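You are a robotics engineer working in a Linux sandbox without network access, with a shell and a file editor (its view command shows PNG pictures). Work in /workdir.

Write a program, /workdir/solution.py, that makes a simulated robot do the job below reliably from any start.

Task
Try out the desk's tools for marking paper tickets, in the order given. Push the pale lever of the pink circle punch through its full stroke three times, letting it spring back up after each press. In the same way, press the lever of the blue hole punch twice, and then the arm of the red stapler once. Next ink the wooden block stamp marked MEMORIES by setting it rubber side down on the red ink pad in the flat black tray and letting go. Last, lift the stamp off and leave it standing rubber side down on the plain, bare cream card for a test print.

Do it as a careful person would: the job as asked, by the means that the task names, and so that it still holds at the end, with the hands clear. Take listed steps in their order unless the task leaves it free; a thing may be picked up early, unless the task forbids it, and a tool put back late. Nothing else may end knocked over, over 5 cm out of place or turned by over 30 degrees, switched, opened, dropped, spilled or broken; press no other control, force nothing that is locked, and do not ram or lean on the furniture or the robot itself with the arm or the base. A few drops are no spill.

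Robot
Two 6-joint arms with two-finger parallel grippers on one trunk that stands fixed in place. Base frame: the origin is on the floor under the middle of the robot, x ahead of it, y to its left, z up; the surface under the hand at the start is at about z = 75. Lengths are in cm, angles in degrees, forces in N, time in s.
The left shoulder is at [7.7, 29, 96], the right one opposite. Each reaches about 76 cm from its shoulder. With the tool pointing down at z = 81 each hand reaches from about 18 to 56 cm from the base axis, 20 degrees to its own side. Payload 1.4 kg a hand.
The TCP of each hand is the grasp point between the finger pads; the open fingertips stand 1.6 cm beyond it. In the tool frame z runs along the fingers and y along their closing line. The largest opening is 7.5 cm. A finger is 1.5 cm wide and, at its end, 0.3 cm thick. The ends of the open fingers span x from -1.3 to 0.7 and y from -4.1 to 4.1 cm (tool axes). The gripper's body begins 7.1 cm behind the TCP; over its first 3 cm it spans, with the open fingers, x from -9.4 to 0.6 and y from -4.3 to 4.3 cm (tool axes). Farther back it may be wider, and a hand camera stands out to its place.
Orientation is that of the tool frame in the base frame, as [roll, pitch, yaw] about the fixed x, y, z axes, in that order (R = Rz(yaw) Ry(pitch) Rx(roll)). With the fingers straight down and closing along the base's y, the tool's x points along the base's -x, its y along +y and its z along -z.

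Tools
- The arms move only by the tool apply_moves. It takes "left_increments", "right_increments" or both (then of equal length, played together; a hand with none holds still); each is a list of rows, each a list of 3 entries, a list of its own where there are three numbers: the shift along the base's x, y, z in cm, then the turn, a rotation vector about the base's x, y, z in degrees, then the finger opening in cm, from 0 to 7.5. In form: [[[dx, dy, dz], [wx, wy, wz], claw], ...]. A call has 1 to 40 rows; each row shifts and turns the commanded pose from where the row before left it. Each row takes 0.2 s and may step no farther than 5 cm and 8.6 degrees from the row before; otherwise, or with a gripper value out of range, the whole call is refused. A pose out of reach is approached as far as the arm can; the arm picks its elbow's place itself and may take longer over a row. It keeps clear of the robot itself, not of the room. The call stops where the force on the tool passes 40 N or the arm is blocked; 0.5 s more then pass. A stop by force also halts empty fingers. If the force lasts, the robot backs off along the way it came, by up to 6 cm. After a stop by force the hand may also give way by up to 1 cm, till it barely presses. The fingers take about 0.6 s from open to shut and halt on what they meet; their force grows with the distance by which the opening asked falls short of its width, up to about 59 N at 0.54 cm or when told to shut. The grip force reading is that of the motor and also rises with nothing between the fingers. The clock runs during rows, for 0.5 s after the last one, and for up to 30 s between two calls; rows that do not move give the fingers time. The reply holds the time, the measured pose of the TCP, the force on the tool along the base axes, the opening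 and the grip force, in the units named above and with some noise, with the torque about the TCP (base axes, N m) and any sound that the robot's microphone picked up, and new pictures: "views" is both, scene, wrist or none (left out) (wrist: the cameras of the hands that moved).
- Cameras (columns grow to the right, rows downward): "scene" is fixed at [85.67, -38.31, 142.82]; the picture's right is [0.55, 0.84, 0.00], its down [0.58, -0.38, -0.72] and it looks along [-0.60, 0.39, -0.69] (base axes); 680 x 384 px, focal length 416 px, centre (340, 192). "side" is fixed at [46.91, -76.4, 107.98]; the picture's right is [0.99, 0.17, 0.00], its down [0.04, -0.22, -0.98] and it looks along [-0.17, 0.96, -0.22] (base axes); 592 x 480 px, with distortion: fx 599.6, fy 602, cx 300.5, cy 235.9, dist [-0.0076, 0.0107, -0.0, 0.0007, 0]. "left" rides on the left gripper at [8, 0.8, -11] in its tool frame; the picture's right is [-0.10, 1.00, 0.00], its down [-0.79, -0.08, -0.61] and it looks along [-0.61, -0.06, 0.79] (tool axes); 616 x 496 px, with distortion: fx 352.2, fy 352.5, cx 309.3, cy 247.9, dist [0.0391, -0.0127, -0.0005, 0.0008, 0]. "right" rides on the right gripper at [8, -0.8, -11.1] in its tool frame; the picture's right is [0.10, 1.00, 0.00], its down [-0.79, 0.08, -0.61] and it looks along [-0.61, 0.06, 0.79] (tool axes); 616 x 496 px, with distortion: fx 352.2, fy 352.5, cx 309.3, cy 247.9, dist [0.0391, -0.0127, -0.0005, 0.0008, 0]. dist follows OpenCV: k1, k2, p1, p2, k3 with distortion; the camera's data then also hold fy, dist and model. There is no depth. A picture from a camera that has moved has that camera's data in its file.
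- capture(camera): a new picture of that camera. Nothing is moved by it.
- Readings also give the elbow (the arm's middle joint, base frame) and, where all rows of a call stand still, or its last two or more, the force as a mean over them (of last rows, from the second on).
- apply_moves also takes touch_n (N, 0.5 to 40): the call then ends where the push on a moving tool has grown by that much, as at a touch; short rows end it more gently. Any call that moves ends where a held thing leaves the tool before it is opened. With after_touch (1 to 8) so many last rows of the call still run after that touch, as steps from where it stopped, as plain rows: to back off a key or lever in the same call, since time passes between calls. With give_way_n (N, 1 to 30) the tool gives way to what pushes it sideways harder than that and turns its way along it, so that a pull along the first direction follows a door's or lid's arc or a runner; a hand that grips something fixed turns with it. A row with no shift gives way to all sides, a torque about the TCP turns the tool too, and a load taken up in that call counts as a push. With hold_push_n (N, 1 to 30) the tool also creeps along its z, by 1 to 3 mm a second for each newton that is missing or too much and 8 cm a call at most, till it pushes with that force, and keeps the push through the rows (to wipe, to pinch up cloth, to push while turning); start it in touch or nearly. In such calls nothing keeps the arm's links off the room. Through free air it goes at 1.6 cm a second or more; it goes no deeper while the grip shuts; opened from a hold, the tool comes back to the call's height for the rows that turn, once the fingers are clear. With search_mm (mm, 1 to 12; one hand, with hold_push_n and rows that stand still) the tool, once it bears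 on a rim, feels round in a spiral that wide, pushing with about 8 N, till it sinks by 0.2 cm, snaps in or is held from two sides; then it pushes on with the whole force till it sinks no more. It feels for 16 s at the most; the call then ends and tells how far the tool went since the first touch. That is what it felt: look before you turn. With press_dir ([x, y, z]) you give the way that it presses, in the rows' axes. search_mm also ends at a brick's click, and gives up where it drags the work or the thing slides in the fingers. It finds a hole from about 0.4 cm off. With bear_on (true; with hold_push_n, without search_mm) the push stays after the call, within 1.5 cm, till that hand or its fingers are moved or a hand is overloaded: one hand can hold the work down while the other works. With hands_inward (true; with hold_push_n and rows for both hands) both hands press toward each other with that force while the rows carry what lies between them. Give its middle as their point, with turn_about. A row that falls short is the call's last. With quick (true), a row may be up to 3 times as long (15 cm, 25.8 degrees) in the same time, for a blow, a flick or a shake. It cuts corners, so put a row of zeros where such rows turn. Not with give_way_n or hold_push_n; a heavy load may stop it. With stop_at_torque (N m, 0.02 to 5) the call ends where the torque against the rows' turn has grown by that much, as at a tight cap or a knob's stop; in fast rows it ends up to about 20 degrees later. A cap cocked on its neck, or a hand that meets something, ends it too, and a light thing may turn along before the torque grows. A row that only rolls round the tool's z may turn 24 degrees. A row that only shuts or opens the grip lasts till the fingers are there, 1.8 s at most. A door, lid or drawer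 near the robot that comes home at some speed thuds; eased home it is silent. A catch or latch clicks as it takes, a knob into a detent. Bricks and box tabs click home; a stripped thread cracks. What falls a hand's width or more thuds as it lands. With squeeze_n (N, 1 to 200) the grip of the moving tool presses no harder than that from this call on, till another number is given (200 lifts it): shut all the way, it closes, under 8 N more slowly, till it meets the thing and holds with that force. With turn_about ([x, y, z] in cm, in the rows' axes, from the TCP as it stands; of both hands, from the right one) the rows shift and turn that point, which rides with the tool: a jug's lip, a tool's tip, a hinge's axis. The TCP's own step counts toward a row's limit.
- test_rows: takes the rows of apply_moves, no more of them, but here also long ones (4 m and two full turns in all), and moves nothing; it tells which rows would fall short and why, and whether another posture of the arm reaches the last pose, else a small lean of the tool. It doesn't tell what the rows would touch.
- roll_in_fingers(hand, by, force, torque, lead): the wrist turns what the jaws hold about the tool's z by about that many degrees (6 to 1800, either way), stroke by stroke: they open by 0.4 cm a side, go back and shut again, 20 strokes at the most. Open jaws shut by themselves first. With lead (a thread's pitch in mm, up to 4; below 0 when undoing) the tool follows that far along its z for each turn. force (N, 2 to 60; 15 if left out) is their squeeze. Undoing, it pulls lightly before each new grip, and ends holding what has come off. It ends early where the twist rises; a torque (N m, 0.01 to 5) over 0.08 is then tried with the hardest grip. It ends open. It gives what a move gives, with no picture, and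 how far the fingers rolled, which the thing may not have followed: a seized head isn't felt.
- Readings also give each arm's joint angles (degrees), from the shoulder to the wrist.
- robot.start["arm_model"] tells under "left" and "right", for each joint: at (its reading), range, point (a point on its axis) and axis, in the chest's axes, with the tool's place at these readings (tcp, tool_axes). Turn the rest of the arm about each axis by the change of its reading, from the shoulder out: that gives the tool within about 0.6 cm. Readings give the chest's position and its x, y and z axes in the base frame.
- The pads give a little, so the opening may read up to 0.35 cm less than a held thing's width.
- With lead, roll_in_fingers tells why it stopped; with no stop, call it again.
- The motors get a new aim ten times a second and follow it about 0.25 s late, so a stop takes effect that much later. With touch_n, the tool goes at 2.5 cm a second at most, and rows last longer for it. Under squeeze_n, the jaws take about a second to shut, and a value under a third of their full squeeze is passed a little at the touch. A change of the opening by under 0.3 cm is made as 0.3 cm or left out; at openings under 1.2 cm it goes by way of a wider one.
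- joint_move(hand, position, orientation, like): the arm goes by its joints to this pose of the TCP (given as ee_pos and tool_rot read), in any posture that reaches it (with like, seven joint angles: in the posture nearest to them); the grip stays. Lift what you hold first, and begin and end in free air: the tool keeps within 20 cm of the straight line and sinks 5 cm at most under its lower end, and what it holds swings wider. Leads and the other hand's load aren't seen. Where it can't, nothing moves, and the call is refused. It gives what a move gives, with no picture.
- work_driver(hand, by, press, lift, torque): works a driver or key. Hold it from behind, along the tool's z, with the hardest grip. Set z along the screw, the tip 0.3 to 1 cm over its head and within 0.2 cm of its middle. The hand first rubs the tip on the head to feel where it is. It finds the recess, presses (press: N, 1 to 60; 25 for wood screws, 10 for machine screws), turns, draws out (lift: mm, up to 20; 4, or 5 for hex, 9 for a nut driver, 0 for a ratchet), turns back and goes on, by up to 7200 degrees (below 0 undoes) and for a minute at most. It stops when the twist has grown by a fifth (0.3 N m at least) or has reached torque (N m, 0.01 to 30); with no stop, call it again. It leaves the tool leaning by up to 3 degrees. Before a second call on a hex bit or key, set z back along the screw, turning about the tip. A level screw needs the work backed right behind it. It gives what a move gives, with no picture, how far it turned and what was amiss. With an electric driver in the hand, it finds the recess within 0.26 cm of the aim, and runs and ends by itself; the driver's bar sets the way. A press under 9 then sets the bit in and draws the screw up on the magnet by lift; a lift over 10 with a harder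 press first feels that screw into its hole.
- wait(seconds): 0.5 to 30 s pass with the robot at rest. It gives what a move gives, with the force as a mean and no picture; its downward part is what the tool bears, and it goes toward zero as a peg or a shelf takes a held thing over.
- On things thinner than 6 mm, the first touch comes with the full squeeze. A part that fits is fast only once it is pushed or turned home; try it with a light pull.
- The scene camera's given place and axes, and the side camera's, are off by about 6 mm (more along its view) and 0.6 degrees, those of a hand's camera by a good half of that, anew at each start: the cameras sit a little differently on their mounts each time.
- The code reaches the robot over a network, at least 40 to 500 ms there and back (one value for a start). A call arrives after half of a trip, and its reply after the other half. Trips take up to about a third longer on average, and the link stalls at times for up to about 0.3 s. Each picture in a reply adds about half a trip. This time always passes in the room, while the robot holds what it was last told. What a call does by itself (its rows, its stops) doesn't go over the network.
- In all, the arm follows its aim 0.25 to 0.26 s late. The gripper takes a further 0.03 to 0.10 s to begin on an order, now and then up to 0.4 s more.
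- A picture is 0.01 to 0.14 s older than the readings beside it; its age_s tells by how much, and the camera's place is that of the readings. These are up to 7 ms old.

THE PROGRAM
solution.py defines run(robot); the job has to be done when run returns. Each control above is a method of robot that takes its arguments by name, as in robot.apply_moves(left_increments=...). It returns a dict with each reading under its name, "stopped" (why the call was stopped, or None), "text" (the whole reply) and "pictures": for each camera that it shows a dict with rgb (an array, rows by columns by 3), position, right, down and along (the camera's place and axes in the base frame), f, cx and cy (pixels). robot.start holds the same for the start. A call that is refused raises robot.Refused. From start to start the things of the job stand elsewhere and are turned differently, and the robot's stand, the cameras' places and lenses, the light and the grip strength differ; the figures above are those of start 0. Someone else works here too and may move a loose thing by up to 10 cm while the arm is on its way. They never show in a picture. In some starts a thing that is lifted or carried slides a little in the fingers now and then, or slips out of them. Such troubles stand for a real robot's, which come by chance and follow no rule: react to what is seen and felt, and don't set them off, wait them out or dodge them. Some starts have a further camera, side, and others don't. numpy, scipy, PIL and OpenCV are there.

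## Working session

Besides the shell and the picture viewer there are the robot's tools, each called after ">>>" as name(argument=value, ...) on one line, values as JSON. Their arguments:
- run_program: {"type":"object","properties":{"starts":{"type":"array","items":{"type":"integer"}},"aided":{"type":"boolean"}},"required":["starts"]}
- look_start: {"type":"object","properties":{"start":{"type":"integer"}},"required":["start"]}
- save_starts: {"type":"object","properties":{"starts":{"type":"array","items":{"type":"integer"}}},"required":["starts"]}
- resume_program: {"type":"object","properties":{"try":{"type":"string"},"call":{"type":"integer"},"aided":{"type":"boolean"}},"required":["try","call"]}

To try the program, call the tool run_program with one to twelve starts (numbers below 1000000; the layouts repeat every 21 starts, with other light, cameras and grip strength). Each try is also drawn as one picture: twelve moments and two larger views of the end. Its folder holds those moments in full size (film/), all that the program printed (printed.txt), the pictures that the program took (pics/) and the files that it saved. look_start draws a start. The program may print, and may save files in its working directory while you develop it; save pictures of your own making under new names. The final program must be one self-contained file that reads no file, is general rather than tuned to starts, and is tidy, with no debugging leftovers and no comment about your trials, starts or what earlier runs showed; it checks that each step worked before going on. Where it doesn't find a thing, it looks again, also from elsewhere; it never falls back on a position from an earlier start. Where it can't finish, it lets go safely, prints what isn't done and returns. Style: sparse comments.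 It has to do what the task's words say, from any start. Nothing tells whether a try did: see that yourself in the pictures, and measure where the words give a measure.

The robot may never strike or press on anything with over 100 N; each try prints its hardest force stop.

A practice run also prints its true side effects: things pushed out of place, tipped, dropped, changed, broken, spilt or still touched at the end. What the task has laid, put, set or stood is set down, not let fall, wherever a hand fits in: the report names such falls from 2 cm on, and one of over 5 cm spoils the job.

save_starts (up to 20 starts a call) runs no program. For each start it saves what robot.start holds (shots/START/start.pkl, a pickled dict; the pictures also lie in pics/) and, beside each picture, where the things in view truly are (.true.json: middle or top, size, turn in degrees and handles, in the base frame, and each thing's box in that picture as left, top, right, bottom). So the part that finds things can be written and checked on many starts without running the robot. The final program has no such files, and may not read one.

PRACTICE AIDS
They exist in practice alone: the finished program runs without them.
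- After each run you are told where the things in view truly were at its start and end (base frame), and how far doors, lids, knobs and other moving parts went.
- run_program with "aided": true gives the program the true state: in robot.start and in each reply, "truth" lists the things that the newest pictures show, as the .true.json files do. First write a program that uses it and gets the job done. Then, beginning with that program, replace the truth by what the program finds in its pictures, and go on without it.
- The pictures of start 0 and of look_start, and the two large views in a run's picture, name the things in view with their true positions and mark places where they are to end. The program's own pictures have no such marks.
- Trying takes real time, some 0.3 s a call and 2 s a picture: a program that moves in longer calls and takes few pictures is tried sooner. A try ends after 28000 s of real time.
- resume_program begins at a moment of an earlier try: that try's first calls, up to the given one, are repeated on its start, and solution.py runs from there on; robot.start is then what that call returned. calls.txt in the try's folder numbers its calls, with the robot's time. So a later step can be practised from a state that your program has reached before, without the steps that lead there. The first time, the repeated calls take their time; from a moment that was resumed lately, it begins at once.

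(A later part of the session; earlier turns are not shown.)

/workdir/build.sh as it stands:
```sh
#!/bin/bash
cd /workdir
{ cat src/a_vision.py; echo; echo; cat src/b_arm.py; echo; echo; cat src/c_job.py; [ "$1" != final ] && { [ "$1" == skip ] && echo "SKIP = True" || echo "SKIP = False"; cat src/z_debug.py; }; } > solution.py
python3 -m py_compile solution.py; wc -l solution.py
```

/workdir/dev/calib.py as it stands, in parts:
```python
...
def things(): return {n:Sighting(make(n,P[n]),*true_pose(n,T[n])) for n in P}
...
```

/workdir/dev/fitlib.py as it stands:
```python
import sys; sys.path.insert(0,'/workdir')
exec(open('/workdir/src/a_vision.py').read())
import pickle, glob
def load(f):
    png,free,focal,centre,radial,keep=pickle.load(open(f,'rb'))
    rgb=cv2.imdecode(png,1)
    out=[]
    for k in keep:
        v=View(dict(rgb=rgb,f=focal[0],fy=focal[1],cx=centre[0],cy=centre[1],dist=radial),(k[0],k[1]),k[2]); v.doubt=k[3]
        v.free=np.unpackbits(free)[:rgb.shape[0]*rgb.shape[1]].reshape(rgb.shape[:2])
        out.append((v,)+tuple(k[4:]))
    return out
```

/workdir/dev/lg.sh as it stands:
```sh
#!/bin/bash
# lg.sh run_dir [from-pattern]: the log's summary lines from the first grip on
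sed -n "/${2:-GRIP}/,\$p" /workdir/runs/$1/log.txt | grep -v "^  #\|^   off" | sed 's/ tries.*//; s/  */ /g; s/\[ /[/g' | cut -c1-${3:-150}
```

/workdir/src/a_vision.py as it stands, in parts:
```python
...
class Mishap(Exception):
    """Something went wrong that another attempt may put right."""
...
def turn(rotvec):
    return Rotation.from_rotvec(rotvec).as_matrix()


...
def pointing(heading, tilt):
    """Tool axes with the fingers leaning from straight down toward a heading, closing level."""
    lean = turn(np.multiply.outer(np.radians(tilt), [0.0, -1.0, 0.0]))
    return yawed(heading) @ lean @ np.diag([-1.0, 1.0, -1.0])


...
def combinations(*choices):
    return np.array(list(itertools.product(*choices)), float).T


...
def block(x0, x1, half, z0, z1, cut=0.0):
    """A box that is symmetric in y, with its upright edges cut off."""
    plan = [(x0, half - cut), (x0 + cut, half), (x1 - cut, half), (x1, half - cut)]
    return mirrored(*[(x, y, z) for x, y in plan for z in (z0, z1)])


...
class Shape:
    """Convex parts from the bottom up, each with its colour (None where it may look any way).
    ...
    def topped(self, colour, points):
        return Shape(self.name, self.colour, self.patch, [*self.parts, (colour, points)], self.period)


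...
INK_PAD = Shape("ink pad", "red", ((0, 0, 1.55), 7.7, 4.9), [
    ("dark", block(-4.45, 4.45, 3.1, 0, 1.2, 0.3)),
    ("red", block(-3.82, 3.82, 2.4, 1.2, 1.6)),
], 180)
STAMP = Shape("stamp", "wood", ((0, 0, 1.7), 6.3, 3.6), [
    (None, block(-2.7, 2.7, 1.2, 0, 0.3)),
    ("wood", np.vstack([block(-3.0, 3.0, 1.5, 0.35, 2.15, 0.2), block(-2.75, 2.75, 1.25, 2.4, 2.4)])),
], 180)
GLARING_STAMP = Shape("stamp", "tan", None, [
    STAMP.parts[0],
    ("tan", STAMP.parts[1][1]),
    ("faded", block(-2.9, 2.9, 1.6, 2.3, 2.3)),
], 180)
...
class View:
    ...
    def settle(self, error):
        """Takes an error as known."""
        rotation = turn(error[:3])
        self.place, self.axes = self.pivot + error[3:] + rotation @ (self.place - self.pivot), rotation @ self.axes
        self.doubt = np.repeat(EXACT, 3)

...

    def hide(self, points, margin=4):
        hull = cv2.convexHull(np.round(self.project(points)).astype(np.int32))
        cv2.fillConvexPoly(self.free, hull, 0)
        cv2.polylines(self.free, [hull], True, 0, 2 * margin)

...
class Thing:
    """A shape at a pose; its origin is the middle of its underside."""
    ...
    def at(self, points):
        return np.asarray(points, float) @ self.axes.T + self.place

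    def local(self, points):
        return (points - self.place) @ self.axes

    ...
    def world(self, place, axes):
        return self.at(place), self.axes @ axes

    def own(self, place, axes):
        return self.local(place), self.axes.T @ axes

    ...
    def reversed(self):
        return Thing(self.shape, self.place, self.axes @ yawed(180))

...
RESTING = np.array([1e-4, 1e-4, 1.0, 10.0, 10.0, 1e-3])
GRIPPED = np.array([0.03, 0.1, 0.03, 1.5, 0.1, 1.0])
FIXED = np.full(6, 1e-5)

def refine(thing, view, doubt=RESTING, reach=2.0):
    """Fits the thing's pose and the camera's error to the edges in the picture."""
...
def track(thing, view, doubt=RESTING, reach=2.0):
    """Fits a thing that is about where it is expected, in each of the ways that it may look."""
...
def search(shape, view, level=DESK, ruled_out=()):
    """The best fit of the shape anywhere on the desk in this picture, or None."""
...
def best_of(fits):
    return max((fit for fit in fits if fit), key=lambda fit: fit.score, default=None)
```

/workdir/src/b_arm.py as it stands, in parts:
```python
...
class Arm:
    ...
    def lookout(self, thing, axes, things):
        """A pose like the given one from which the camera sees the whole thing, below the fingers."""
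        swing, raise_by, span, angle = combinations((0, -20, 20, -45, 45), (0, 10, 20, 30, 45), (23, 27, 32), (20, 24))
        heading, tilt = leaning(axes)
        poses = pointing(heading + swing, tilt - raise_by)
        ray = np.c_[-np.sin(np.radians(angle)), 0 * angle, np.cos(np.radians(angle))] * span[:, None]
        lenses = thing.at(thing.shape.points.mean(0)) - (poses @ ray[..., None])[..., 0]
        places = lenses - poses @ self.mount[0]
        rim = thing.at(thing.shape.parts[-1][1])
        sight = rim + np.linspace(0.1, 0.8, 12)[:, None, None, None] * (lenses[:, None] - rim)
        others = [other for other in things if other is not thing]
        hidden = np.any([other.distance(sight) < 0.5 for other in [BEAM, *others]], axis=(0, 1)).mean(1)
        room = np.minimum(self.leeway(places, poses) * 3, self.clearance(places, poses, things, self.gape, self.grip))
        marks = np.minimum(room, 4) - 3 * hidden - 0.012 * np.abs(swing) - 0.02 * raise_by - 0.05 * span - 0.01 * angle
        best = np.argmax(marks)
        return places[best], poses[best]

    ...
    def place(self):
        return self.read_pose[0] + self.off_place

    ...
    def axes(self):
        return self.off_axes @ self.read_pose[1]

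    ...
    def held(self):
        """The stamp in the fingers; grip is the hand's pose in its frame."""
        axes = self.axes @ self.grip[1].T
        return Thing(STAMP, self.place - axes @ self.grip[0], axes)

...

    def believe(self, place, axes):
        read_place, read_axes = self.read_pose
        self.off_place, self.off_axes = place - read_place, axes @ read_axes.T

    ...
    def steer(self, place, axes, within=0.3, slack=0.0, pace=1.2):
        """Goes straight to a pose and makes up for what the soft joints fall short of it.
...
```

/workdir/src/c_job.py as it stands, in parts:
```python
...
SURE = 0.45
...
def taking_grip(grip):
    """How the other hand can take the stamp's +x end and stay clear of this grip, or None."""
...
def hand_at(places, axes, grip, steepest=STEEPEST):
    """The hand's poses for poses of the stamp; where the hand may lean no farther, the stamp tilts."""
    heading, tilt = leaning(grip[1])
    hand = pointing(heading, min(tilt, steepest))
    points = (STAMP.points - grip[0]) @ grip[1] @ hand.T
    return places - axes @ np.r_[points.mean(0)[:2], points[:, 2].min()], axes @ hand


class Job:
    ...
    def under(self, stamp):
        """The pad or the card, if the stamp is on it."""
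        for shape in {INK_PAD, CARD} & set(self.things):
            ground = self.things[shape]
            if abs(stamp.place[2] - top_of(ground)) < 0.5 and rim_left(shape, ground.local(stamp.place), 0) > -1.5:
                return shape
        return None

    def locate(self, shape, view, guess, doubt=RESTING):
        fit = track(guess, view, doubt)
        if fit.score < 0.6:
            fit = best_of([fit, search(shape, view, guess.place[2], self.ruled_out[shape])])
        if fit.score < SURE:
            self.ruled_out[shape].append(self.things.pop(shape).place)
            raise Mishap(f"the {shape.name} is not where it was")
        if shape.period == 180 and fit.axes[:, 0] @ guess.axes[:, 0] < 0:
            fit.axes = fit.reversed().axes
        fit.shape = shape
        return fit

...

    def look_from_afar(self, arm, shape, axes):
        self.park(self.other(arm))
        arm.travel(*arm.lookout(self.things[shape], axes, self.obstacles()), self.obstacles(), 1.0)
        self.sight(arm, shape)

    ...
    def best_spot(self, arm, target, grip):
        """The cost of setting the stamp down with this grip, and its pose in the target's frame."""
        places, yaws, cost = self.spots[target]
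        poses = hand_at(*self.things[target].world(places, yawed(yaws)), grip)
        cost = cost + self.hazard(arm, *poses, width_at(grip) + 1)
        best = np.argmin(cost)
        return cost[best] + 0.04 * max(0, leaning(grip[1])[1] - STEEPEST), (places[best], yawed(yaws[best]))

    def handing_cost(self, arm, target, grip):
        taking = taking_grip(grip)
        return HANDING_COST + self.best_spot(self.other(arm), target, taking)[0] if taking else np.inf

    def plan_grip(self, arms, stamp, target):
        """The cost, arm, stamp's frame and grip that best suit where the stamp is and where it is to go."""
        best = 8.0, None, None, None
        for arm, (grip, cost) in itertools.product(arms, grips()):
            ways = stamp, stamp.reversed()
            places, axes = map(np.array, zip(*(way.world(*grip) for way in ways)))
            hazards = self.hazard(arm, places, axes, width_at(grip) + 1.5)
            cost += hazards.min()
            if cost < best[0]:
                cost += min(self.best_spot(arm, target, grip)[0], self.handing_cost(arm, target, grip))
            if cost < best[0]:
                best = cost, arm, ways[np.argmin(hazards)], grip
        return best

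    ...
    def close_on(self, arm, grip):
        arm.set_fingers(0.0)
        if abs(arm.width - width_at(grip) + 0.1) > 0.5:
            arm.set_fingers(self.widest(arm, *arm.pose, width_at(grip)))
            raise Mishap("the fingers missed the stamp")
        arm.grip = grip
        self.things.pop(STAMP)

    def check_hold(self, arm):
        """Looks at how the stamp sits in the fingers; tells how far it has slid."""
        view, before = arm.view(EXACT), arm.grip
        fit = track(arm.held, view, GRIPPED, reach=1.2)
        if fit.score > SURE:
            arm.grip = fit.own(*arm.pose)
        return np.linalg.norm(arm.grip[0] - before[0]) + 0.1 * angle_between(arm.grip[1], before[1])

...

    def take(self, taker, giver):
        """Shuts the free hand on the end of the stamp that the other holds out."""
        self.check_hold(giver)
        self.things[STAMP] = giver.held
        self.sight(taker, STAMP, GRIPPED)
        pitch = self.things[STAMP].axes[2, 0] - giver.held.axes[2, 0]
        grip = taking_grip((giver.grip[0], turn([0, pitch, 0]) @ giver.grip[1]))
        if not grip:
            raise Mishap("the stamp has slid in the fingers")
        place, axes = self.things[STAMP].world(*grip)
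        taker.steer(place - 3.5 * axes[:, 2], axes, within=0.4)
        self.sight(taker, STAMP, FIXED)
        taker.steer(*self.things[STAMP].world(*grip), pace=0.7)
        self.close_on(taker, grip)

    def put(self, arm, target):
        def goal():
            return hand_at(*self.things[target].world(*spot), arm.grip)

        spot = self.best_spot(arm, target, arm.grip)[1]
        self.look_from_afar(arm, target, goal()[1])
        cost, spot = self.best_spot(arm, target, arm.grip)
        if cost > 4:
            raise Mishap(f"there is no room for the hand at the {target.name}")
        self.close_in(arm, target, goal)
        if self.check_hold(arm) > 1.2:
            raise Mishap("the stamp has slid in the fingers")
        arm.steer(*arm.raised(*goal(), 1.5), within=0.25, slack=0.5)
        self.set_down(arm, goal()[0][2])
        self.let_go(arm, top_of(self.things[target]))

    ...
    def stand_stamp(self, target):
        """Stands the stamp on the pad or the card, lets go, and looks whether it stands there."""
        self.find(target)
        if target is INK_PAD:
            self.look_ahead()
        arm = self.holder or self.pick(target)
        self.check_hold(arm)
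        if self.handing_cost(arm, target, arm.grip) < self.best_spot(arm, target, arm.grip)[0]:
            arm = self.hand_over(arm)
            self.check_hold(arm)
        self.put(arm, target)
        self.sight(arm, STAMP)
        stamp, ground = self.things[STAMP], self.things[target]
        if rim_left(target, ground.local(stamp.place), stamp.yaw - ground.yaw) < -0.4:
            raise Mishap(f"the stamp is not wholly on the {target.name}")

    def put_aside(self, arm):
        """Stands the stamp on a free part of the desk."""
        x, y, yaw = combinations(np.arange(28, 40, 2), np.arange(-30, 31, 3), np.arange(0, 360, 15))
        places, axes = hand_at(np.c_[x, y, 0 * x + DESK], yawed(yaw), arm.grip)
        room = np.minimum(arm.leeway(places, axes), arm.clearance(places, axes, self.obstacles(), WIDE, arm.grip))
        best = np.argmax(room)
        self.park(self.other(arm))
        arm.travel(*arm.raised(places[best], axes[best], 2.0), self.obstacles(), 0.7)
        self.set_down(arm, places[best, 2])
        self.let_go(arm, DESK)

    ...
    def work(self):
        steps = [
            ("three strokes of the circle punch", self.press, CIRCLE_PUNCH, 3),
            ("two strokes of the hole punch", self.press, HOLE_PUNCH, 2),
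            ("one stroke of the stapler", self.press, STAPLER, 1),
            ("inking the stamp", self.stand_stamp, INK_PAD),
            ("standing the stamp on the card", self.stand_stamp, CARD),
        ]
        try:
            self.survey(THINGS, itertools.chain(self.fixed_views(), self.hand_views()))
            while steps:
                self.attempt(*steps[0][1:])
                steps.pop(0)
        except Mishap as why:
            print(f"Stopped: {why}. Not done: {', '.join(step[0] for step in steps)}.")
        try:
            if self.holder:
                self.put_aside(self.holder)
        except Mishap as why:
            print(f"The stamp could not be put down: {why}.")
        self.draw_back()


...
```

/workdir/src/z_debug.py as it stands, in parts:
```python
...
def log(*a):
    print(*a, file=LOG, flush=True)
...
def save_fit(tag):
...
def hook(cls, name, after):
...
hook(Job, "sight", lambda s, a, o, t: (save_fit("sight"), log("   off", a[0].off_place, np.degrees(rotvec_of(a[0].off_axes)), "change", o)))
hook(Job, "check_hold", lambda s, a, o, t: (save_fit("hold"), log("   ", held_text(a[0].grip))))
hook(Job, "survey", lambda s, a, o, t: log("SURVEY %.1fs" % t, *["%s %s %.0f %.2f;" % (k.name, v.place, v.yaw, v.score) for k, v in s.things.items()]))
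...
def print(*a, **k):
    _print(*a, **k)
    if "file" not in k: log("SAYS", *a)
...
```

```bash
cd /workdir && for s in 23 6 15 5; do echo == $s; dev/lg.sh 014_start$s DOWN 130 | grep -v "SURVEY\|sight ink\|sight card" | head -30 | sed 's/ err \[-*0. -*0.\] -*0.00//'; done
```

```text
== 23
DOWN miss 0.11 head 60 tilt 2 room [7.84] leeway 5.9
FIT 7 sight stamp 0.98 [47.59 35.88 76.6 ] yaw 58 pitch 0
GRIP 0.7s left [-2.1 0. 2.1] head 58 tilt 55 w3 direct 3.31 handing 0.65
FIT 8 sight stamp* 0.93 [47.76 36.41 76.6 ] yaw 60 pitch 0
GRIP 0.6s left [-2.1 0. 2.1] head 60 tilt 55 w3 direct 3.00 handing 0.65
FIT 9 sight stamp* 0.92 [48.29 36.11 76.6 ] yaw 46 pitch -0
CLOSE left grip [-2.1 0. 2.1] head 0 tilt 55 F [-2.1, 0.6, 2.1] w 2.9
FIT 10 hold stamp 0.92 [46.93 35.49 78.49] yaw 46 pitch -4
 grip [-1.15 0.01 1.95] head 0 tilt 58
SAYS Trying again: there is no room for the hand at the card.
FIT 12 hold stamp 0.96 [46.83 -7.83 85.39] yaw -44 pitch -27
 grip [-1.23 0. 1.94] head 0 tilt 59
SAYS Trying again: there is no room for the hand at the card.
FIT 14 hold stamp 0.99 [45.57 -9.76 85.36] yaw -31 pitch -17
 grip [-1.26 0.02 1.9 ] head 0 tilt 58
SAYS Trying again: there is no room for the hand at the card.
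FIT 16 hold stamp 0.99 [50.31 -11.29 82.87] yaw -38 pitch -17
 grip [-1.27 0.03 1.88] head 0 tilt 57
SAYS Trying again: there is no room for the hand at the card.
FIT 18 hold stamp 0.98 [50.28 -11.3 82.93] yaw -38 pitch -16
 grip [-1.24 0.03 1.87] head 0 tilt 56
SAYS Trying again: there is no room for the hand at the card.
FIT 20 hold stamp 0.98 [50.25 -11.19 86.12] yaw -38 pitch -16
 grip [-1.24 0.02 1.85] head 0 tilt 56
SAYS Trying again: there is no room for the hand at the card.
FIT 22 hold stamp 0.98 [50.42 -11.23 83.98] yaw -38 pitch -14
 grip [-1.24 0.02 1.83] head 0 tilt 55
SAYS Stopped: there is no room for the hand at the card. Not done: standing the stamp on the card.
SAYS The stamp could not be put down: the left hand did not get to where it was sent.
== 6
DOWN miss 0.15 head 91 tilt -0 room [8.16] leeway 4.7
FIT 7 sight stamp 0.97 [49.64 43.06 76.6 ] yaw 91 pitch 0
GRIP 0.6s left [-1.5 0. 2.1] head 91 tilt 50 w3 direct 3.05 handing 0.90
FIT 8 sight stamp 0.99 [49.71 43.42 76.6 ] yaw 91 pitch 0
GRIP 0.8s left [-1.5 0. 2.1] head 91 tilt 50 w3 direct 2.91 handing 0.90
FIT 9 sight stamp* 0.91 [49.87 43.48 76.6 ] yaw 87 pitch 0
CLOSE left grip [-1.5 0. 2.1] head 0 tilt 50 F [-3.6, 0.0, 1.3] w 2.92
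FIT 10 hold stamp 0.93 [50.08 43.02 80. ] yaw 88 pitch -0
 grip [-1.01 0.11 1.85] head -1 tilt 50
FIT 13 hold stamp 0.91 [62.3 -6.45 78.62] yaw -45 pitch 1
 grip [-1.12 0.1 1.85] head -1 tilt 49
DOWN miss 0.09 head -45 tilt 50 room [-0.14] leeway 1.7
FIT 14 sight stamp 0.86 [62.49 -6.05 75. ] yaw -45 pitch -0
== 15
DOWN miss 0.43 head -76 tilt -1 room [4.07] leeway 4.2
FIT 7 sight stamp 0.98 [51.97 25.25 76.6 ] yaw -74 pitch 0
GRIP 0.6s left [-1.5 0. 2.1] head -74 tilt 50 w3 direct 4.85 handing 1.23
FIT 8 sight stamp 0.98 [52.19 24.85 76.6 ] yaw -74 pitch 0
GRIP 0.7s left [-1.5 0. 2.1] head -74 tilt 50 w3 direct 3.58 handing 1.23
FIT 9 sight stamp 0.88 [52.16 25.09 76.6 ] yaw -74 pitch 0
CLOSE left grip [-1.5 0. 2.1] head 0 tilt 50 F [-2.3, 0.5, 2.5] w 2.9
FIT 10 hold stamp 0.95 [52.01 25.41 79.89] yaw -74 pitch 2
 grip [-1.12 0.03 1.58] head -0 tilt 48
FIT 13 hold stamp 0.85 [61.53 -9.16 78.8 ] yaw -58 pitch 0
 grip [-1.09 0.05 1.53] head -0 tilt 48
DOWN miss 0.05 head -58 tilt 50 room [0.38] leeway 0.9
FIT 14 sight stamp 0.88 [61.47 -8.81 75. ] yaw -58 pitch -0
== 5
DOWN miss -0.10 head 58 tilt 2 room [6.33] leeway 6.8
FIT 7 sight stamp 0.97 [43.81 27.07 76.6 ] yaw 57 pitch 0
GRIP 0.7s right [-0.8 0. 2.1] head 57 tilt 55 w3 direct 0.61 handing inf
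FIT 8 sight stamp* 0.90 [42.49 30.21 76.6 ] yaw 60 pitch -0
SAYS Trying again: the stamp has been moved.
GRIP 0.6s right [-2.1 0. 2.1] head 60 tilt 55 w3 direct 0.74 handing 8.11
FIT 9 sight stamp* 0.90 [42.71 30.52 76.6 ] yaw 60 pitch -0
GRIP 0.1s right [-2.1 0. 2.1] head 60 tilt 55 w3 direct 1.07 handing 8.11
FIT 10 sight stamp* 0.86 [42.69 30.07 76.6 ] yaw 52 pitch -0
CLOSE right grip [-2.1 0. 2.1] head 0 tilt 55 F [-0.1, -0.2, 1.5] w 2.93
FIT 11 hold stamp 0.96 [42.13 29.62 79.7 ] yaw 52 pitch -2
 grip [-1.62 -0.1 1.98] head 1 tilt 57
FIT 14 hold stamp 0.98 [64.04 -12.94 78.44] yaw 67 pitch -8
 grip [-1.46 -0.07 1.98] head 1 tilt 57
DOWN miss -0.46 head 68 tilt 52 room [1.47] leeway 3.3
FIT 15 sight stamp* 0.81 [64.92 -13.1 75. ] yaw 59 pitch 0
```

```bash
cd /workdir && python3 -c "
import json,glob
f=glob.glob('shots/0/pics/*scene.true.json')[0]
d=json.load(open(f)); d=d if isinstance(d,list) else d.get('things',d)
for t in d:
    if any(k in str(t.get('name')) for k in ('stamp','ink pad')): print(t)
"; grep -v "^  #" runs/014_start5/log.txt | sed 's/  */ /g; s/\[ /[/g' | cut -c1-250 | head -16;  grep "^   off" runs/014_start{23,6,15}/log.txt | sed 's/  */ /g; s/\[ /[/g; s/runs.014_//; s/.log.txt//; s/change \(....\).*/\1/' | awk '{c[$1]++; if (c[$1]<10) print}'
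```

```text
{'name': 'rubber stamp', 'centre': [32.0, 9.4, 76.2], 'size': [6.0, 3.0, 2.5], 'yaw': 145.0, 'tilt': 0, 'foot_top_z': [75.0, 77.5], 'box': [374, 172, 388, 197]}
{'name': 'red ink pad', 'centre': [45.7, 26.4, 75.8], 'size': [9.0, 6.2, 1.6], 'yaw': -137.0, 'tilt': 0, 'foot_top_z': [75.0, 76.5], 'box': [455, 180, 496, 208]}
SURVEY 2.6s circle punch [49.31 -5.3 75. ] 176 0.78; hole punch [50.28 -22.82 75. ] 180 0.92; stapler [48.54 10.65 75. ] 91 0.75; ink pad [43.65 27.27 75. ] 60 0.68; stamp [33.1 29.28 75. ] 5 0.78; card [64.15 -11.98 75. ] 112 0.95;
AHEAD 4.5s
GRIP 0.1s left [0. 0. 2.1] head 5 tilt -0 w3 direct 0.00 handing inf
FIT 1 sight stamp 0.96 [30.9 31.08 75. ] yaw 2 pitch -0 err [-1.36 -0.71] -0.12
 off [0. 0. -0.12] [-1.36 -0.71 -0. ] change 2.8437618748934264
GRIP 0.1s left [0. 0. 2.1] head 2 tilt -0 w3 direct 0.00 handing inf
FIT 2 sight stamp 0.97 [31.17 30.96 75. ] yaw 2 pitch -0 err [0. -0.41] 0.15
 off [-0.27 0.13 0.03] [-1.36 -1.12 -0.01] change 0.3365993230524528
CLOSE left grip [0. 0. 2.1] head 0 tilt -0 F [1.0, 0.9, 1.5] w 2.9
FIT 3 hold stamp 0.86 [30.58 31.05 77.41] yaw 2 pitch 0 err [-0. 0.] -0.00
 grip [-0.23 0. 1.91] head 0 tilt -1
FIT 4 sight ink pad 0.95 [41.56 29.21 75. ] yaw 57 pitch -0 err [1.54 -2.66] -0.07
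 off [1.82 -1.82 -0.05] [0.18 -3.77 -0.05] change 2.847144496613587
FIT 5 sight ink pad 0.93 [43.61 26.83 75. ] yaw 58 pitch -0 err [-3.15 -1.84] 0.04
 off [1.87 -1.38 -0.01] [-2.97 -5.61 0.05] change 0.4484071489983609
FIT 6 hold stamp 0.82 [43.59 27.63 80.02] yaw 57 pitch -5 err [-0. -0.] 0.00
start23: off [1.06 1.74 0.21] [-0.16 -0.67 -0. ] 2.02
start23: off [0.48 1.69 0.25] [0.14 -1.65 -0. ] 0.59
start23: off [0.55 1.49 0.25] [1.4 -3.84 -0.01] 0.19
start23: off [0.45 1.56 0.34] [1.35 -3.98 -0.01] 0.16
start23: off [1.77 0.83 0.2 ] [2.01 -5.53 -0.01] 1.46
start23: off [1.41 0. 0.71] [0.05 -3.97 0.06] 1.55
start23: off [1.31 0.08 1.21] [0.19 -4.49 0.06] 0.56
start23: off [0.03 0.19 0.39] [-0.67 -3.74 0.08] 1.58
start23: off [-0.26 0.36 0.52] [-1.64 -3.52 0.11] 0.39
start6: off [-0. 0. 0.23] [-0.11 -0.84 0. ] 0.23
start6: off [-0.15 -0.1 0.14] [-0.27 -1.82 0. ] 0.20
start6: off [0.07 -0.49 0.12] [1.6 -1.12 -0.04] 0.44
start6: off [-0.15 -0.35 0.25] [1.88 -2.2 -0.02] 0.27
start6: off [-0.31 -0.26 0.1 ] [2.11 -3.08 -0.01] 0.24
start6: off [-0.13 -0.68 0.32] [0.35 -1.63 0.01] 0.82
start6: off [-0.14 -0.8 0.4 ] [0.89 -1.8 -0. ] 0.21
start6: off [-0.35 0.12 0.14] [0.49 -1.16 0. ] 1.01
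start6: off [-0.57 0.06 0.05] [0.13 -0.75 0. ] 0.25
start15: off [-0.49 -0.97 -0.05] [-0.83 -0.01 0. ] 1.05
start15: off [-0.23 -1.06 -0.04] [-0.73 0.05 0. ] 0.26
start15: off [-1.1 -0.98 -0.6 ] [1.88 -3.07 -0.02] 0.99
start15: off [-0.72 -0.99 -0.21] [1.8 -2.05 -0.04] 0.53
start15: off [-0.68 -0.62 -0.1 ] [-1.22 -1.3 0.01] 0.30
start15: off [-0.22 -0.12 0.28] [-2.56 1.06 0.05] 1.03
start15: off [-0.28 -0.04 0.31] [-3.47 1.17 0.05] 0.14
start15: off [0.01 -0.05 -0.66] [0.13 2.4 0.13] 0.96
start15: off [-0. 0.12 -0.95] [0.39 2.49 0.13] 0.35
```

```bash
cd /workdir && cat > dev/t_cal.py <<'E'
from fitlib import *
from multiprocessing import Pool
def shapes(c,z0,z1,zc,xc,padz):
    body=np.vstack([block(-3,3,1.5,z0+c,z1-c,c),block(c-3,3-c,1.5-c,z0,z1)])
    return (Shape('stamp','wood',None,[STAMP.parts[0],('wood',body)],180),
            Shape('stamp','tan',None,[STAMP.parts[0],('tan',body),('faded',block(-xc,xc,1.6,zc,zc))],180),
            Shape('ink pad','red',None,[('dark',block(-4.5,4.5,3.1,0,1.2,0.3)),('red',block(-3.82,3.82,2.4,1.2,padz))],180),padz)
SETS={'old':(STAMP,GLARING_STAMP,INK_PAD,1.6),'a':shapes(0.15,0.3,2.47,2.4,2.92,1.55),'b':shapes(0.2,0.3,2.47,2.35,2.9,1.55),'c':shapes(0.15,0.35,2.47,2.4,2.92,1.6),'d':shapes(0.2,0.35,2.5,2.4,2.9,1.6)}
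def best(S,g,v,doubt,reach):
    return max((refine(Thing(s,*g.pose),v,doubt,reach) for s in S[:2]),key=lambda r:r.score-np.linalg.norm(r.axes[:,2]-g.axes[:,2]))
def one(run):
    fs=sorted(glob.glob(run+'/fit*.pkl')); out={k:[] for k in SETS}; prev=None; base={}
    for f in fs:
        it=load(f); names=[k[1] for k in it]; tag=it[0][6]
        for key,S in SETS.items():
            if tag=='hold' and prev=='stamp':
                v,_,_,_,_,guess,_=it[0]; g=Thing(STAMP,guess[0],guess[1]); r=best(S,g,v,GRIPPED,1.2)
                el=np.degrees(np.arcsin((g.local(v.place)[2]-2.4)/np.linalg.norm(g.local(v.place)-[0,0,2.4])))
                if el>30: out[key].append(('hold',el,*(r.local(v.pivot)-g.local(v.pivot))[[0,2]]))
            if names==['ink pad','stamp']:
                v,_,p,a,e,guess,_=it[0]; st=Thing(STAMP,it[1][2],it[1][3]); 
                pad=refine(Thing(S[2].topped(None,guess[2][1]),guess[0],guess[1]),v); v.settle(pad.error); 
                st.place=st.place+pad.place-guess[0]; st.place[2]=75+S[3]; r=best(S,st,v,RESTING,2.0); it=load(f)
                el=np.degrees(np.arcsin((r.local(v.place)[2]-2.4)/np.linalg.norm(r.local(v.place)-[0,0,2.4])))
                d=(r.place-v.place)*[1,1,0]; d/=np.linalg.norm(d); loc=pad.local(r.place)
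                if el>45: base[key]=loc
                elif key in base: out[key].append(('pad',el,(loc-base[key])@(d@pad.axes),0))
        prev=names[-1] if tag=='sight' else None
    return out
if __name__=='__main__':
    R=Pool(2).map(one,glob.glob('/workdir/runs/01[24]_*'))
    for key in SETS:
        rows=[x for r in R for x in r[key]]; t=key
        for kind,lo,hi in (('hold',30,90),('pad',0,21),('pad',21,45)):
            a=np.array([x[2:] for x in rows if x[0]==kind and lo<=x[1]<hi]); t+=' | %s%d n%d %s sd %s'%(kind,lo,len(a),np.round(a.mean(0),2),np.round(a.std(0),2))
        print(t)
E
cd dev && OMP_NUM_THREADS=1 python3 t_cal.py
```

```text
old | hold30 n9 [-0.14 -0.12] sd [0.17 0.14] | pad0 n11 [0.47 0.  ] sd [0.5 0. ] | pad21 n6 [0.32 0.  ] sd [0.04 0.  ]
a | hold30 n9 [-0.18  0.08] sd [0.17 0.15] | pad0 n10 [0.46 0.  ] sd [0.46 0.  ] | pad21 n7 [0.27 0.  ] sd [0.03 0.  ]
b | hold30 n9 [-0.12 -0.  ] sd [0.17 0.14] | pad0 n10 [0.61 0.  ] sd [0.33 0.  ] | pad21 n7 [0.25 0.  ] sd [0.04 0.  ]
c | hold30 n9 [-0.16  0.08] sd [0.17 0.14] | pad0 n11 [0.35 0.  ] sd [0.4 0. ] | pad21 n6 [0.22 0.  ] sd [0.03 0.  ]
d | hold30 n9 [-0.11  0.03] sd [0.17 0.14] | pad0 n10 [0.33 0.  ] sd [0.4 0. ] | pad21 n7 [0.18 0.  ] sd [0.04 0.  ]
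```

```bash
cd /workdir && cat > dev/ed.py <<'E'
class Ed:
    def __init__(s,p): s.p='/workdir/src/'+p; s.s=open(s.p).read()
    def sub(s,a,b):
        assert a in s.s, a
        s.s=s.s.replace(a,b,1); return s
    def between(s,a,b,new):
        i=s.s.index(a); j=s.s.index(b,i) if b else len(s.s)
        s.s=s.s[:i]+new+s.s[j:]; return s
    def save(s): open(s.p,'w').write(s.s)
E
cd dev && python3 - <<'E'
from ed import Ed
e=Ed('a_vision.py')
e.sub("np.vstack([block(-3.0, 3.0, 1.5, 0.35, 2.15, 0.2), block(-2.75, 2.75, 1.25, 2.4, 2.4)])","np.vstack([block(-3.0, 3.0, 1.5, 0.55, 2.3, 0.2), block(-2.8, 2.8, 1.3, 0.35, 2.5)])")
e.sub("block(-2.9, 2.9, 1.6, 2.3, 2.3)","block(-2.9, 2.9, 1.6, 2.4, 2.4)").sub("block(-4.45, 4.45, 3.1, 0, 1.2, 0.3)","block(-4.5, 4.5, 3.1, 0, 1.2, 0.3)")
e.sub("FIXED = np.full(6, 1e-5)","UNTURNED = RESTING * [1, 1, 1e-4, 1, 1, 1]\nFIXED = np.full(6, 1e-5)")
e.sub('''    def hide(self''','''    def elevation(self, thing):
        """From how steep an angle the thing is seen."""
        ray = thing.local(self.place) - thing.shape.points.mean(0)
        return np.degrees(np.arcsin(ray[2] / np.linalg.norm(ray)))

    def hide(self''')
e.save()
e=Ed('b_arm.py')
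e.sub("poses = pointing(heading + swing, tilt - raise_by)","poses = pointing(heading + swing, min(tilt, 20) + lean)")
e.sub("swing, raise_by, span, angle = combinations((0, -20, 20, -45, 45), (0, 10, 20, 30, 45), (23, 27, 32), (20, 24))","swing, lean, span, angle = combinations((0, -20, 20, -45, 45), range(-40, 31, 10), (23, 27, 32), (20, 24))")
e.sub("marks = np.minimum(room, 4) - 3 * hidden - 0.012 * np.abs(swing) - 0.02 * raise_by - 0.05 * span - 0.01 * angle","marks = np.minimum(room, 3.5) - 3 * hidden - np.abs([swing, lean, span, angle]).T @ [0.012, 0.02, 0.05, 0.01]")
e.save()
e=Ed('c_job.py')
e.between("    def locate(","    def look_from_afar(",'''    def locate(self, shape, view, guess, *doubts):
        """Fits a thing near its guessed pose, with the first of the doubts that will do, else anywhere."""
        for doubt in doubts:
            fit = track(guess, view, doubt)
            if fit.score > 0.75:
                break
        if fit.score < 0.6:
            fit = best_of([fit, search(shape, view, guess.place[2], self.ruled_out[shape])])
        if fit.score < SURE:
            self.ruled_out[shape].append(self.things.pop(shape).place)
            raise Mishap(f"the {shape.name} is not where it was")
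        if shape.period == 180 and fit.axes[:, 0] @ guess.axes[:, 0] < 0:
            fit.axes = fit.reversed().axes
        fit.shape = shape
        return fit

    def sight(self, arm, shape):
        """Looks from the hand at a thing, to learn how the two lie; tells how far off that was."""
        thing = self.things[shape]
        ground = shape is STAMP and self.under(thing) or shape
        known, before = self.things[ground], thing.local(arm.place)
        view = arm.view((0.025 if ground is STAMP else 0.05, 0.7))
        if arm.grip:
            view.hide(arm.held.at(STAMP.points), 10)
        # Seen nearly end on, the stamp shows little of how it is turned or how far off it is.
        grazing = shape is STAMP and view.elevation(thing) < 28
        guess, doubts = known, [UNTURNED] * (grazing and ground is STAMP) + [RESTING]
        if ground is not shape:
            guess = Thing(ground.topped(None, known.local(thing.at(STAMP.points))), *known.pose)
        fit = self.locate(ground, view, guess, *doubts)
        arm.correct(view, fit.error)
        # A small misfit is the fixed camera's error, which all things share.
        shift = fit.place - known.place
        moved = np.linalg.norm(shift) > (1.7 if ground is STAMP else 3.5)
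        carried = Thing(STAMP, *fit.world(*known.own(*thing.pose)))
        for other in () if moved else self.things.values():
            other.place = other.place + shift
        self.things[ground] = fit
        if ground is not shape:
            self.things[STAMP] = self.locate(STAMP, view, carried, *[FIXED] * grazing, RESTING)
        change = np.linalg.norm(self.things[shape].local(arm.place) - before)
        if np.linalg.norm(self.things[shape].place - thing.place) > 3.5:
            raise Mishap(f"the {shape.name} has been moved")
        return change

''')
e.between("    def take(","    def put(",'''    def take(self, taker, giver):
        """Shuts the free hand on the end of the stamp that the other holds out."""
        self.check_hold(giver)
        self.things[STAMP] = giver.held
        stamp = self.sight_held(taker, GRIPPED * [1, 1, 1, 2, 20, 1])
        pitch = stamp.axes[2, 0] - giver.held.axes[2, 0]
        grip = taking_grip((giver.grip[0], turn([0, pitch, 0]) @ giver.grip[1]))
        if not grip:
            raise Mishap("the stamp has slid in the fingers")
        place, axes = stamp.world(*grip)
        taker.steer(place - 3.5 * axes[:, 2], axes, within=0.4)
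        taker.steer(*self.sight_held(taker, UNTURNED / 20).world(*grip), pace=0.7)
        self.close_on(taker, grip)

    def sight_held(self, taker, doubt):
        view = taker.view((0.02, 0.5))
        fit = self.things[STAMP] = track(self.things[STAMP], view, doubt)
        if fit.score < SURE:
            raise Mishap("the stamp is not to be seen in the other hand")
        taker.correct(view, fit.error)
        return fit

''')
e.sub("cost += min(self.best_spot(arm, target, grip)[0], self.handing_cost(arm, target, grip))",
'''short = grip[0] + [0.5, 0, 0], grip[1]
                cost += min(self.best_spot(arm, target, grip)[0], self.handing_cost(arm, target, short))''')
e.sub('''        cost, spot = self.best_spot(arm, target, arm.grip)
        if cost > 4:
            raise Mishap(f"there is no room for the hand at the {target.name}")
''','''        spot = self.best_spot(arm, target, arm.grip)[1]
''')
e.sub('''        if self.handing_cost(arm, target, arm.grip) < self.best_spot(arm, target, arm.grip)[0]:
''','''        handing, direct = self.handing_cost(arm, target, arm.grip), self.best_spot(arm, target, arm.grip)[0]
        if min(handing, direct) > 3:
            self.put_back(arm)
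            raise Mishap("the stamp needs a new grip")
        if handing < direct:
''')
e.between("    def put_aside(","        places, axes = hand_at(np.c_",'''    def put_back(self, arm):
        """Stands the stamp on the pad, or else on a free part of the desk."""
        if INK_PAD in self.things and self.best_spot(arm, INK_PAD, arm.grip)[0] < 4:
            return self.put(arm, INK_PAD)
        x, y, yaw = combinations(np.arange(28, 42, 2), arm.points[0, 1] + np.arange(-15, 16, 3), np.arange(0, 360, 15))
''')
e.sub("self.put_aside(self.holder)","self.put_back(self.holder)")
e.save()
e=Ed('b_arm.py')
e.between("    def believe(","    # Moves",'''    def correct(self, view, error):
        """Takes the error that a fit found in the hand's view as that of the readings."""
        view.settle(error)
        self.off_place, self.off_axes = self.off_place + error[3:], turn(error[:3]) @ self.off_axes

''').save()
e=Ed('z_debug.py')
e.sub('hook(Job, "check_hold"','hook(Job, "sight_held", lambda s, a, o, t: (save_fit("held"), log("   off", a[0].off_place)))\nhook(Job, "check_hold"').save()
E
cd .. && ./build.sh skip; cat > dev/sum.py <<'E'
import sys,re,glob
for d in sys.argv[2:]:
  for r in sorted(glob.glob('/workdir/runs/'+d)):
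    print('==',r.split('/')[-1]); on=False
    for l in open(r+'/log.txt'):
        on=on or l.startswith(sys.argv[1])
        if not on or l.startswith(('  #','   off','SURVEY','AHEAD')): continue
        l=re.sub(' +',' ',l.rstrip()).replace('[ ','[').replace(' ]',']'); l=re.sub(r' err \[-?0\. -?0\.\] -?0\.00','',l); l=re.sub(r' pitch -?0\b','',l)
        if l.startswith('FIT') and ('sight ink' in l or 'sight card' in l or 'punch' in l or 'stapler' in l) and float(re.search(r' (-?\d\.\d\d) \[',l)[1])>0.7: continue
        print(l[:130])
E
```

```text
1328 solution.py
```

>>> run_program(starts=[23,6,15])

```text
start 23: the program crashed; ended at 16 s after 6 calls; force stops 0; side effects: none; picture: runs/015_start23/film.png
truly, at the start (base frame, cm): punch lever middle [44.5, -5.0, 80.8], turned to -14.0 degrees (shut -14.0, open 0.0); hole punch lever middle [43.0, -22.0, 80.8], turned to -0.0 degrees (shut 0.0, open 16.0); stapler arm middle [42.0, 9.9, 79.1], turned to -0.0 degrees (shut 0.0, open 9.0); rubber stamp middle [27.1, 27.2, 76.2], turned -20.0 degrees; red ink pad middle [46.9, 34.2, 75.8], turned 81.0 degrees; card middle [58.3, -17.5, 75.0], turned 112.0 degrees; stapler middle [42.0, 10.0, 76.6], turned -90.0 degrees; punch ram middle [44.0, -5.0, 78.8], slid to 1.22 (shut -0.1, open 1.4); card strip middle [41.2, -7.0, 76.2], turned -90.0 degrees; circle punch middle [42.8, -5.0, 77.5], turned -90.0 degrees; hole punch middle [44.0, -22.0, 76.9], turned -90.0 degrees; card strip middle [58.0, -36.5, 75.0], turned -93.0 degrees; self-adhesive button middle [62.1, 27.5, 75.4], turned -70.0 degrees
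truly, at the end (base frame, cm): punch lever middle [44.5, -5.0, 80.8], turned to -14.0 degrees (shut -14.0, open 0.0); hole punch lever middle [43.0, -22.0, 80.8], turned to -0.0 degrees (shut 0.0, open 16.0); stapler arm middle [42.0, 9.9, 79.1], turned to -0.0 degrees (shut 0.0, open 9.0); rubber stamp middle [27.1, 27.2, 76.2], turned -20.0 degrees; red ink pad middle [46.9, 34.2, 75.8], turned 81.0 degrees; card middle [58.3, -17.5, 75.0], turned 112.0 degrees; stapler middle [42.0, 10.0, 76.6], turned -90.0 degrees; hole punch middle [44.0, -22.0, 76.9], turned -90.0 degrees; self-adhesive button middle [62.1, 27.5, 75.4], turned -70.0 degrees; card strip middle [41.2, -7.0, 76.2], turned -90.0 degrees; punch ram middle [44.0, -5.0, 78.8], slid to 1.22 (shut -0.1, open 1.4); card strip middle [58.0, -36.5, 75.0], turned -93.0 degrees; circle punch middle [42.8, -5.0, 77.5], turned -90.0 degrees; short piece of twine middle [64.1, 28.7, 75.3]; heart sticker middle [65.3, 25.0, 75.2], turned -90.0 degrees; film strip paper middle [59.3, 53.9, 75.0], its own corners [[56.6, 54.8, 75.0], [57.7, 51.6, 75.0], [62.0, 53.1, 75.0], [61.0, 56.3, 75.0]], 100% lying open
truly, parts that move: punch lever turns from -14 (shut) to 0 (open) degrees: -14 at the start, -14 to -14 on the way, -14 at the end; hole punch lever turns from 0 (shut) to 16 (open) degrees: -0 at the start, -0 to -0 on the way, -0 at the end; stapler arm turns from 0 (shut) to 9 (open) degrees: -0 at the start, -0 to -0 on the way, -0 at the end; punch ram slides from -1 (shut) to 14 (open) mm: 12.2 at the start, 12.2 to 12.2 on the way, 12.2 at the end
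Traceback (most recent call last):
  File "solution.py", line 1328, in run
    _run(Proxy(robot))
    ~~~~^^^^^^^^^^^^^^
  File "solution.py", line 1249, in run
    Job(robot).work()
    ~~~~~~~~~~~~~~~^^
  File "solution.py", line 1236, in work
    self.attempt(*steps[0][1:])
    ~~~~~~~~~~~~^^^^^^^^^^^^^^^
  File "solution.py", line 1219, in attempt
    return action(*args)
  File "solution.py", line 1175, in stand_stamp
    arm = self.holder or self.pick(target)
                         ~~~~~~~~~^^^^^^^^
  File "solution.py", line 1068, in pick
    self.look_from_afar(arm, STAMP, self.things[STAMP].world(*grip)[1])
    ~~~~~~~~~~~~~~~~~~~^^^^^^^^^^^^^^^^^^^^^^^^^^^^^^^^^^^^^^^^^^^^^^^^
  File "solution.py", line 917, in look_from_afar
    self.sight(arm, shape)
    ~~~~~~~~~~^^^^^^^^^^^^
  File "solution.py", line 1299, in wrapper
    out = plain(self, *a, **k); return out
  File "solution.py", line 895, in sight
    guess, doubts = known, [UNTURNED] * (grazing and ground is STAMP) + [RESTING]
                           ~~~~~~~~~~~^~~~~~~~~~~~~~~~~~~~~~~~~~~~~~~
TypeError: can't multiply sequence by non-int of type 'numpy.bool'

start 6: the program crashed; ended at 19 s after 6 calls; force stops 0; side effects: none; picture: runs/015_start6/film.png
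truly, at the start (base frame, cm): punch lever middle [49.5, 0.0, 80.8], turned to -14.0 degrees (shut -14.0, open 0.0); hole punch lever middle [48.0, -17.0, 80.8], turned to -0.0 degrees (shut 0.0, open 16.0); stapler arm middle [47.0, 14.8, 79.1], turned to -0.0 degrees (shut 0.0, open 9.0); rubber stamp middle [30.4, 39.0, 76.2], turned -56.0 degrees; red ink pad middle [49.5, 43.0, 75.8], turned -89.0 degrees; card middle [62.9, -6.1, 75.0], turned 83.0 degrees; stapler middle [47.0, 15.0, 76.6], turned -90.0 degrees; punch ram middle [49.0, 0.0, 78.8], slid to 1.22 (shut -0.1, open 1.4); hole punch middle [49.0, -17.0, 76.9], turned -90.0 degrees; card strip middle [46.2, -2.0, 76.2], turned -90.0 degrees; circle punch middle [47.9, 0.0, 77.5], turned -90.0 degrees; card strip middle [63.0, -31.5, 75.0], turned -93.0 degrees
truly, at the end (base frame, cm): punch lever middle [49.5, 0.0, 80.8], turned to -14.0 degrees (shut -14.0, open 0.0); hole punch lever middle [48.0, -17.0, 80.8], turned to -0.0 degrees (shut 0.0, open 16.0); stapler arm middle [47.0, 14.8, 79.1], turned to -0.0 degrees (shut 0.0, open 9.0); rubber stamp middle [30.4, 39.0, 76.2], turned -56.0 degrees; red ink pad middle [49.5, 43.0, 75.8], turned -89.0 degrees; card middle [62.9, -6.1, 75.0], turned 83.0 degrees; stapler middle [47.0, 15.0, 76.6], turned -90.0 degrees; hole punch middle [49.0, -17.0, 76.9], turned -90.0 degrees; self-adhesive button middle [67.1, 32.5, 75.4], turned -70.0 degrees; short piece of twine middle [69.1, 33.7, 75.3]; card strip middle [63.0, -31.5, 75.0], turned -93.0 degrees; heart sticker middle [70.3, 30.0, 75.2], turned -90.0 degrees; card strip middle [46.2, -2.0, 76.2], turned -90.0 degrees; punch ram middle [49.0, 0.0, 78.8], slid to 1.22 (shut -0.1, open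 1.4); circle punch middle [47.9, 0.0, 77.5], turned -90.0 degrees
truly, parts that move: punch lever turns from -14 (shut) to 0 (open) degrees: -14 at the start, -14 to -14 on the way, -14 at the end; hole punch lever turns from 0 (shut) to 16 (open) degrees: -0 at the start, -0 to -0 on the way, -0 at the end; stapler arm turns from 0 (shut) to 9 (open) degrees: -0 at the start, -0 to -0 on the way, -0 at the end; punch ram slides from -1 (shut) to 14 (open) mm: 12.2 at the start, 12.2 to 12.2 on the way, 12.2 at the end
Traceback (most recent call last):
  File "solution.py", line 1328, in run
    _run(Proxy(robot))
    ~~~~^^^^^^^^^^^^^^
  File "solution.py", line 1249, in run
    Job(robot).work()
    ~~~~~~~~~~~~~~~^^
  File "solution.py", line 1236, in work
    self.attempt(*steps[0][1:])
    ~~~~~~~~~~~~^^^^^^^^^^^^^^^
  File "solution.py", line 1219, in attempt
    return action(*args)
  File "solution.py", line 1175, in stand_stamp
    arm = self.holder or self.pick(target)
                         ~~~~~~~~~^^^^^^^^
  File "solution.py", line 1068, in pick
    self.look_from_afar(arm, STAMP, self.things[STAMP].world(*grip)[1])
    ~~~~~~~~~~~~~~~~~~~^^^^^^^^^^^^^^^^^^^^^^^^^^^^^^^^^^^^^^^^^^^^^^^^
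  File "solution.py", line 917, in look_from_afar
    self.sight(arm, shape)
    ~~~~~~~~~~^^^^^^^^^^^^
  File "solution.py", line 1299, in wrapper
    out = plain(self, *a, **k); return out
  File "solution.py", line 895, in sight
    guess, doubts = known, [UNTURNED] * (grazing and ground is STAMP) + [RESTING]
                           ~~~~~~~~~~~^~~~~~~~~~~~~~~~~~~~~~~~~~~~~~~
TypeError: can't multiply sequence by non-int of type 'numpy.bool'

start 15: the program crashed; ended at 16 s after 6 calls; force stops 0; side effects: none; picture: runs/015_start15/film.png
truly, at the start (base frame, cm): punch lever middle [49.5, -10.0, 80.8], turned to -14.0 degrees (shut -14.0, open 0.0); hole punch lever middle [48.0, -27.0, 80.8], turned to -0.0 degrees (shut 0.0, open 16.0); stapler arm middle [47.0, 4.9, 79.1], turned to -0.0 degrees (shut 0.0, open 9.0); rubber stamp middle [36.4, 33.3, 76.2], turned -25.0 degrees; red ink pad middle [51.7, 25.6, 75.8], turned -74.0 degrees; card middle [62.7, -9.3, 75.0], turned 176.0 degrees; stapler middle [47.0, 5.0, 76.6], turned -90.0 degrees; hole punch middle [49.0, -27.0, 76.9], turned -90.0 degrees; punch ram middle [49.0, -10.0, 78.8], slid to 1.22 (shut -0.1, open 1.4); card strip middle [46.2, -12.0, 76.2], turned -90.0 degrees; circle punch middle [47.9, -10.0, 77.5], turned -90.0 degrees; card strip middle [63.0, -41.5, 75.0], turned -93.0 degrees; self-adhesive button middle [67.1, 22.5, 75.4], turned -70.0 degrees
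truly, at the end (base frame, cm): punch lever middle [49.5, -10.0, 80.8], turned to -14.0 degrees (shut -14.0, open 0.0); hole punch lever middle [48.0, -27.0, 80.8], turned to -0.0 degrees (shut 0.0, open 16.0); stapler arm middle [47.0, 4.9, 79.1], turned to -0.0 degrees (shut 0.0, open 9.0); rubber stamp middle [36.4, 33.3, 76.2], turned -25.0 degrees; red ink pad middle [51.7, 25.6, 75.8], turned -74.0 degrees; card middle [62.7, -9.3, 75.0], turned 176.0 degrees; hole punch middle [49.0, -27.0, 76.9], turned -90.0 degrees; stapler middle [47.0, 5.0, 76.6], turned -90.0 degrees; self-adhesive button middle [67.1, 22.5, 75.4], turned -70.0 degrees; film strip paper middle [64.3, 49.0, 75.0], its own corners [[61.6, 49.8, 75.0], [62.7, 46.6, 75.0], [67.0, 48.1, 75.0], [66.0, 51.4, 75.0]], 100% lying open; short piece of twine middle [69.1, 23.7, 75.3]; black paper offcut middle [61.6, 53.6, 75.0], its own corners [[57.5, 54.3, 75.0], [60.8, 50.1, 75.0], [65.4, 52.5, 75.0], [62.6, 57.7, 75.0]], 100% lying open; paper camera middle [64.3, 51.2, 75.2], its own corners [[62.5, 53.4, 75.2], [61.4, 50.8, 75.2], [66.1, 49.0, 75.2], [67.2, 51.5, 75.3]], 100% lying open; card strip middle [46.2, -12.0, 76.2], turned -90.0 degrees; heart sticker middle [70.3, 20.0, 75.2], turned -90.0 degrees; punch ram middle [49.0, -10.0, 78.8], slid to 1.22 (shut -0.1, open 1.4)
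truly, parts that move: punch lever turns from -14 (shut) to 0 (open) degrees: -14 at the start, -14 to -14 on the way, -14 at the end; hole punch lever turns from 0 (shut) to 16 (open) degrees: -0 at the start, -0 to -0 on the way, -0 at the end; stapler arm turns from 0 (shut) to 9 (open) degrees: -0 at the start, -0 to -0 on the way, -0 at the end; punch ram slides from -1 (shut) to 14 (open) mm: 12.2 at the start, 12.2 to 12.2 on the way, 12.2 at the end
Traceback (most recent call last):
  File "solution.py", line 1328, in run
    _run(Proxy(robot))
    ~~~~^^^^^^^^^^^^^^
  File "solution.py", line 1249, in run
    Job(robot).work()
    ~~~~~~~~~~~~~~~^^
  File "solution.py", line 1236, in work
    self.attempt(*steps[0][1:])
    ~~~~~~~~~~~~^^^^^^^^^^^^^^^
  File "solution.py", line 1219, in attempt
    return action(*args)
  File "solution.py", line 1175, in stand_stamp
    arm = self.holder or self.pick(target)
                         ~~~~~~~~~^^^^^^^^
  File "solution.py", line 1068, in pick
    self.look_from_afar(arm, STAMP, self.things[STAMP].world(*grip)[1])
    ~~~~~~~~~~~~~~~~~~~^^^^^^^^^^^^^^^^^^^^^^^^^^^^^^^^^^^^^^^^^^^^^^^^
  File "solution.py", line 917, in look_from_afar
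    self.sight(arm, shape)
    ~~~~~~~~~~^^^^^^^^^^^^
  File "solution.py", line 1299, in wrapper
    out = plain(self, *a, **k); return out
  File "solution.py", line 895, in sight
    guess, doubts = known, [UNTURNED] * (grazing and ground is STAMP) + [RESTING]
                           ~~~~~~~~~~~^~~~~~~~~~~~~~~~~~~~~~~~~~~~~~~
TypeError: can't multiply sequence by non-int of type 'numpy.bool'
```

```bash
cd /workdir && python3 dev/sum.py DOWN '015_*' | head -75
```

```text
== 015_start15
== 015_start23
== 015_start6
```

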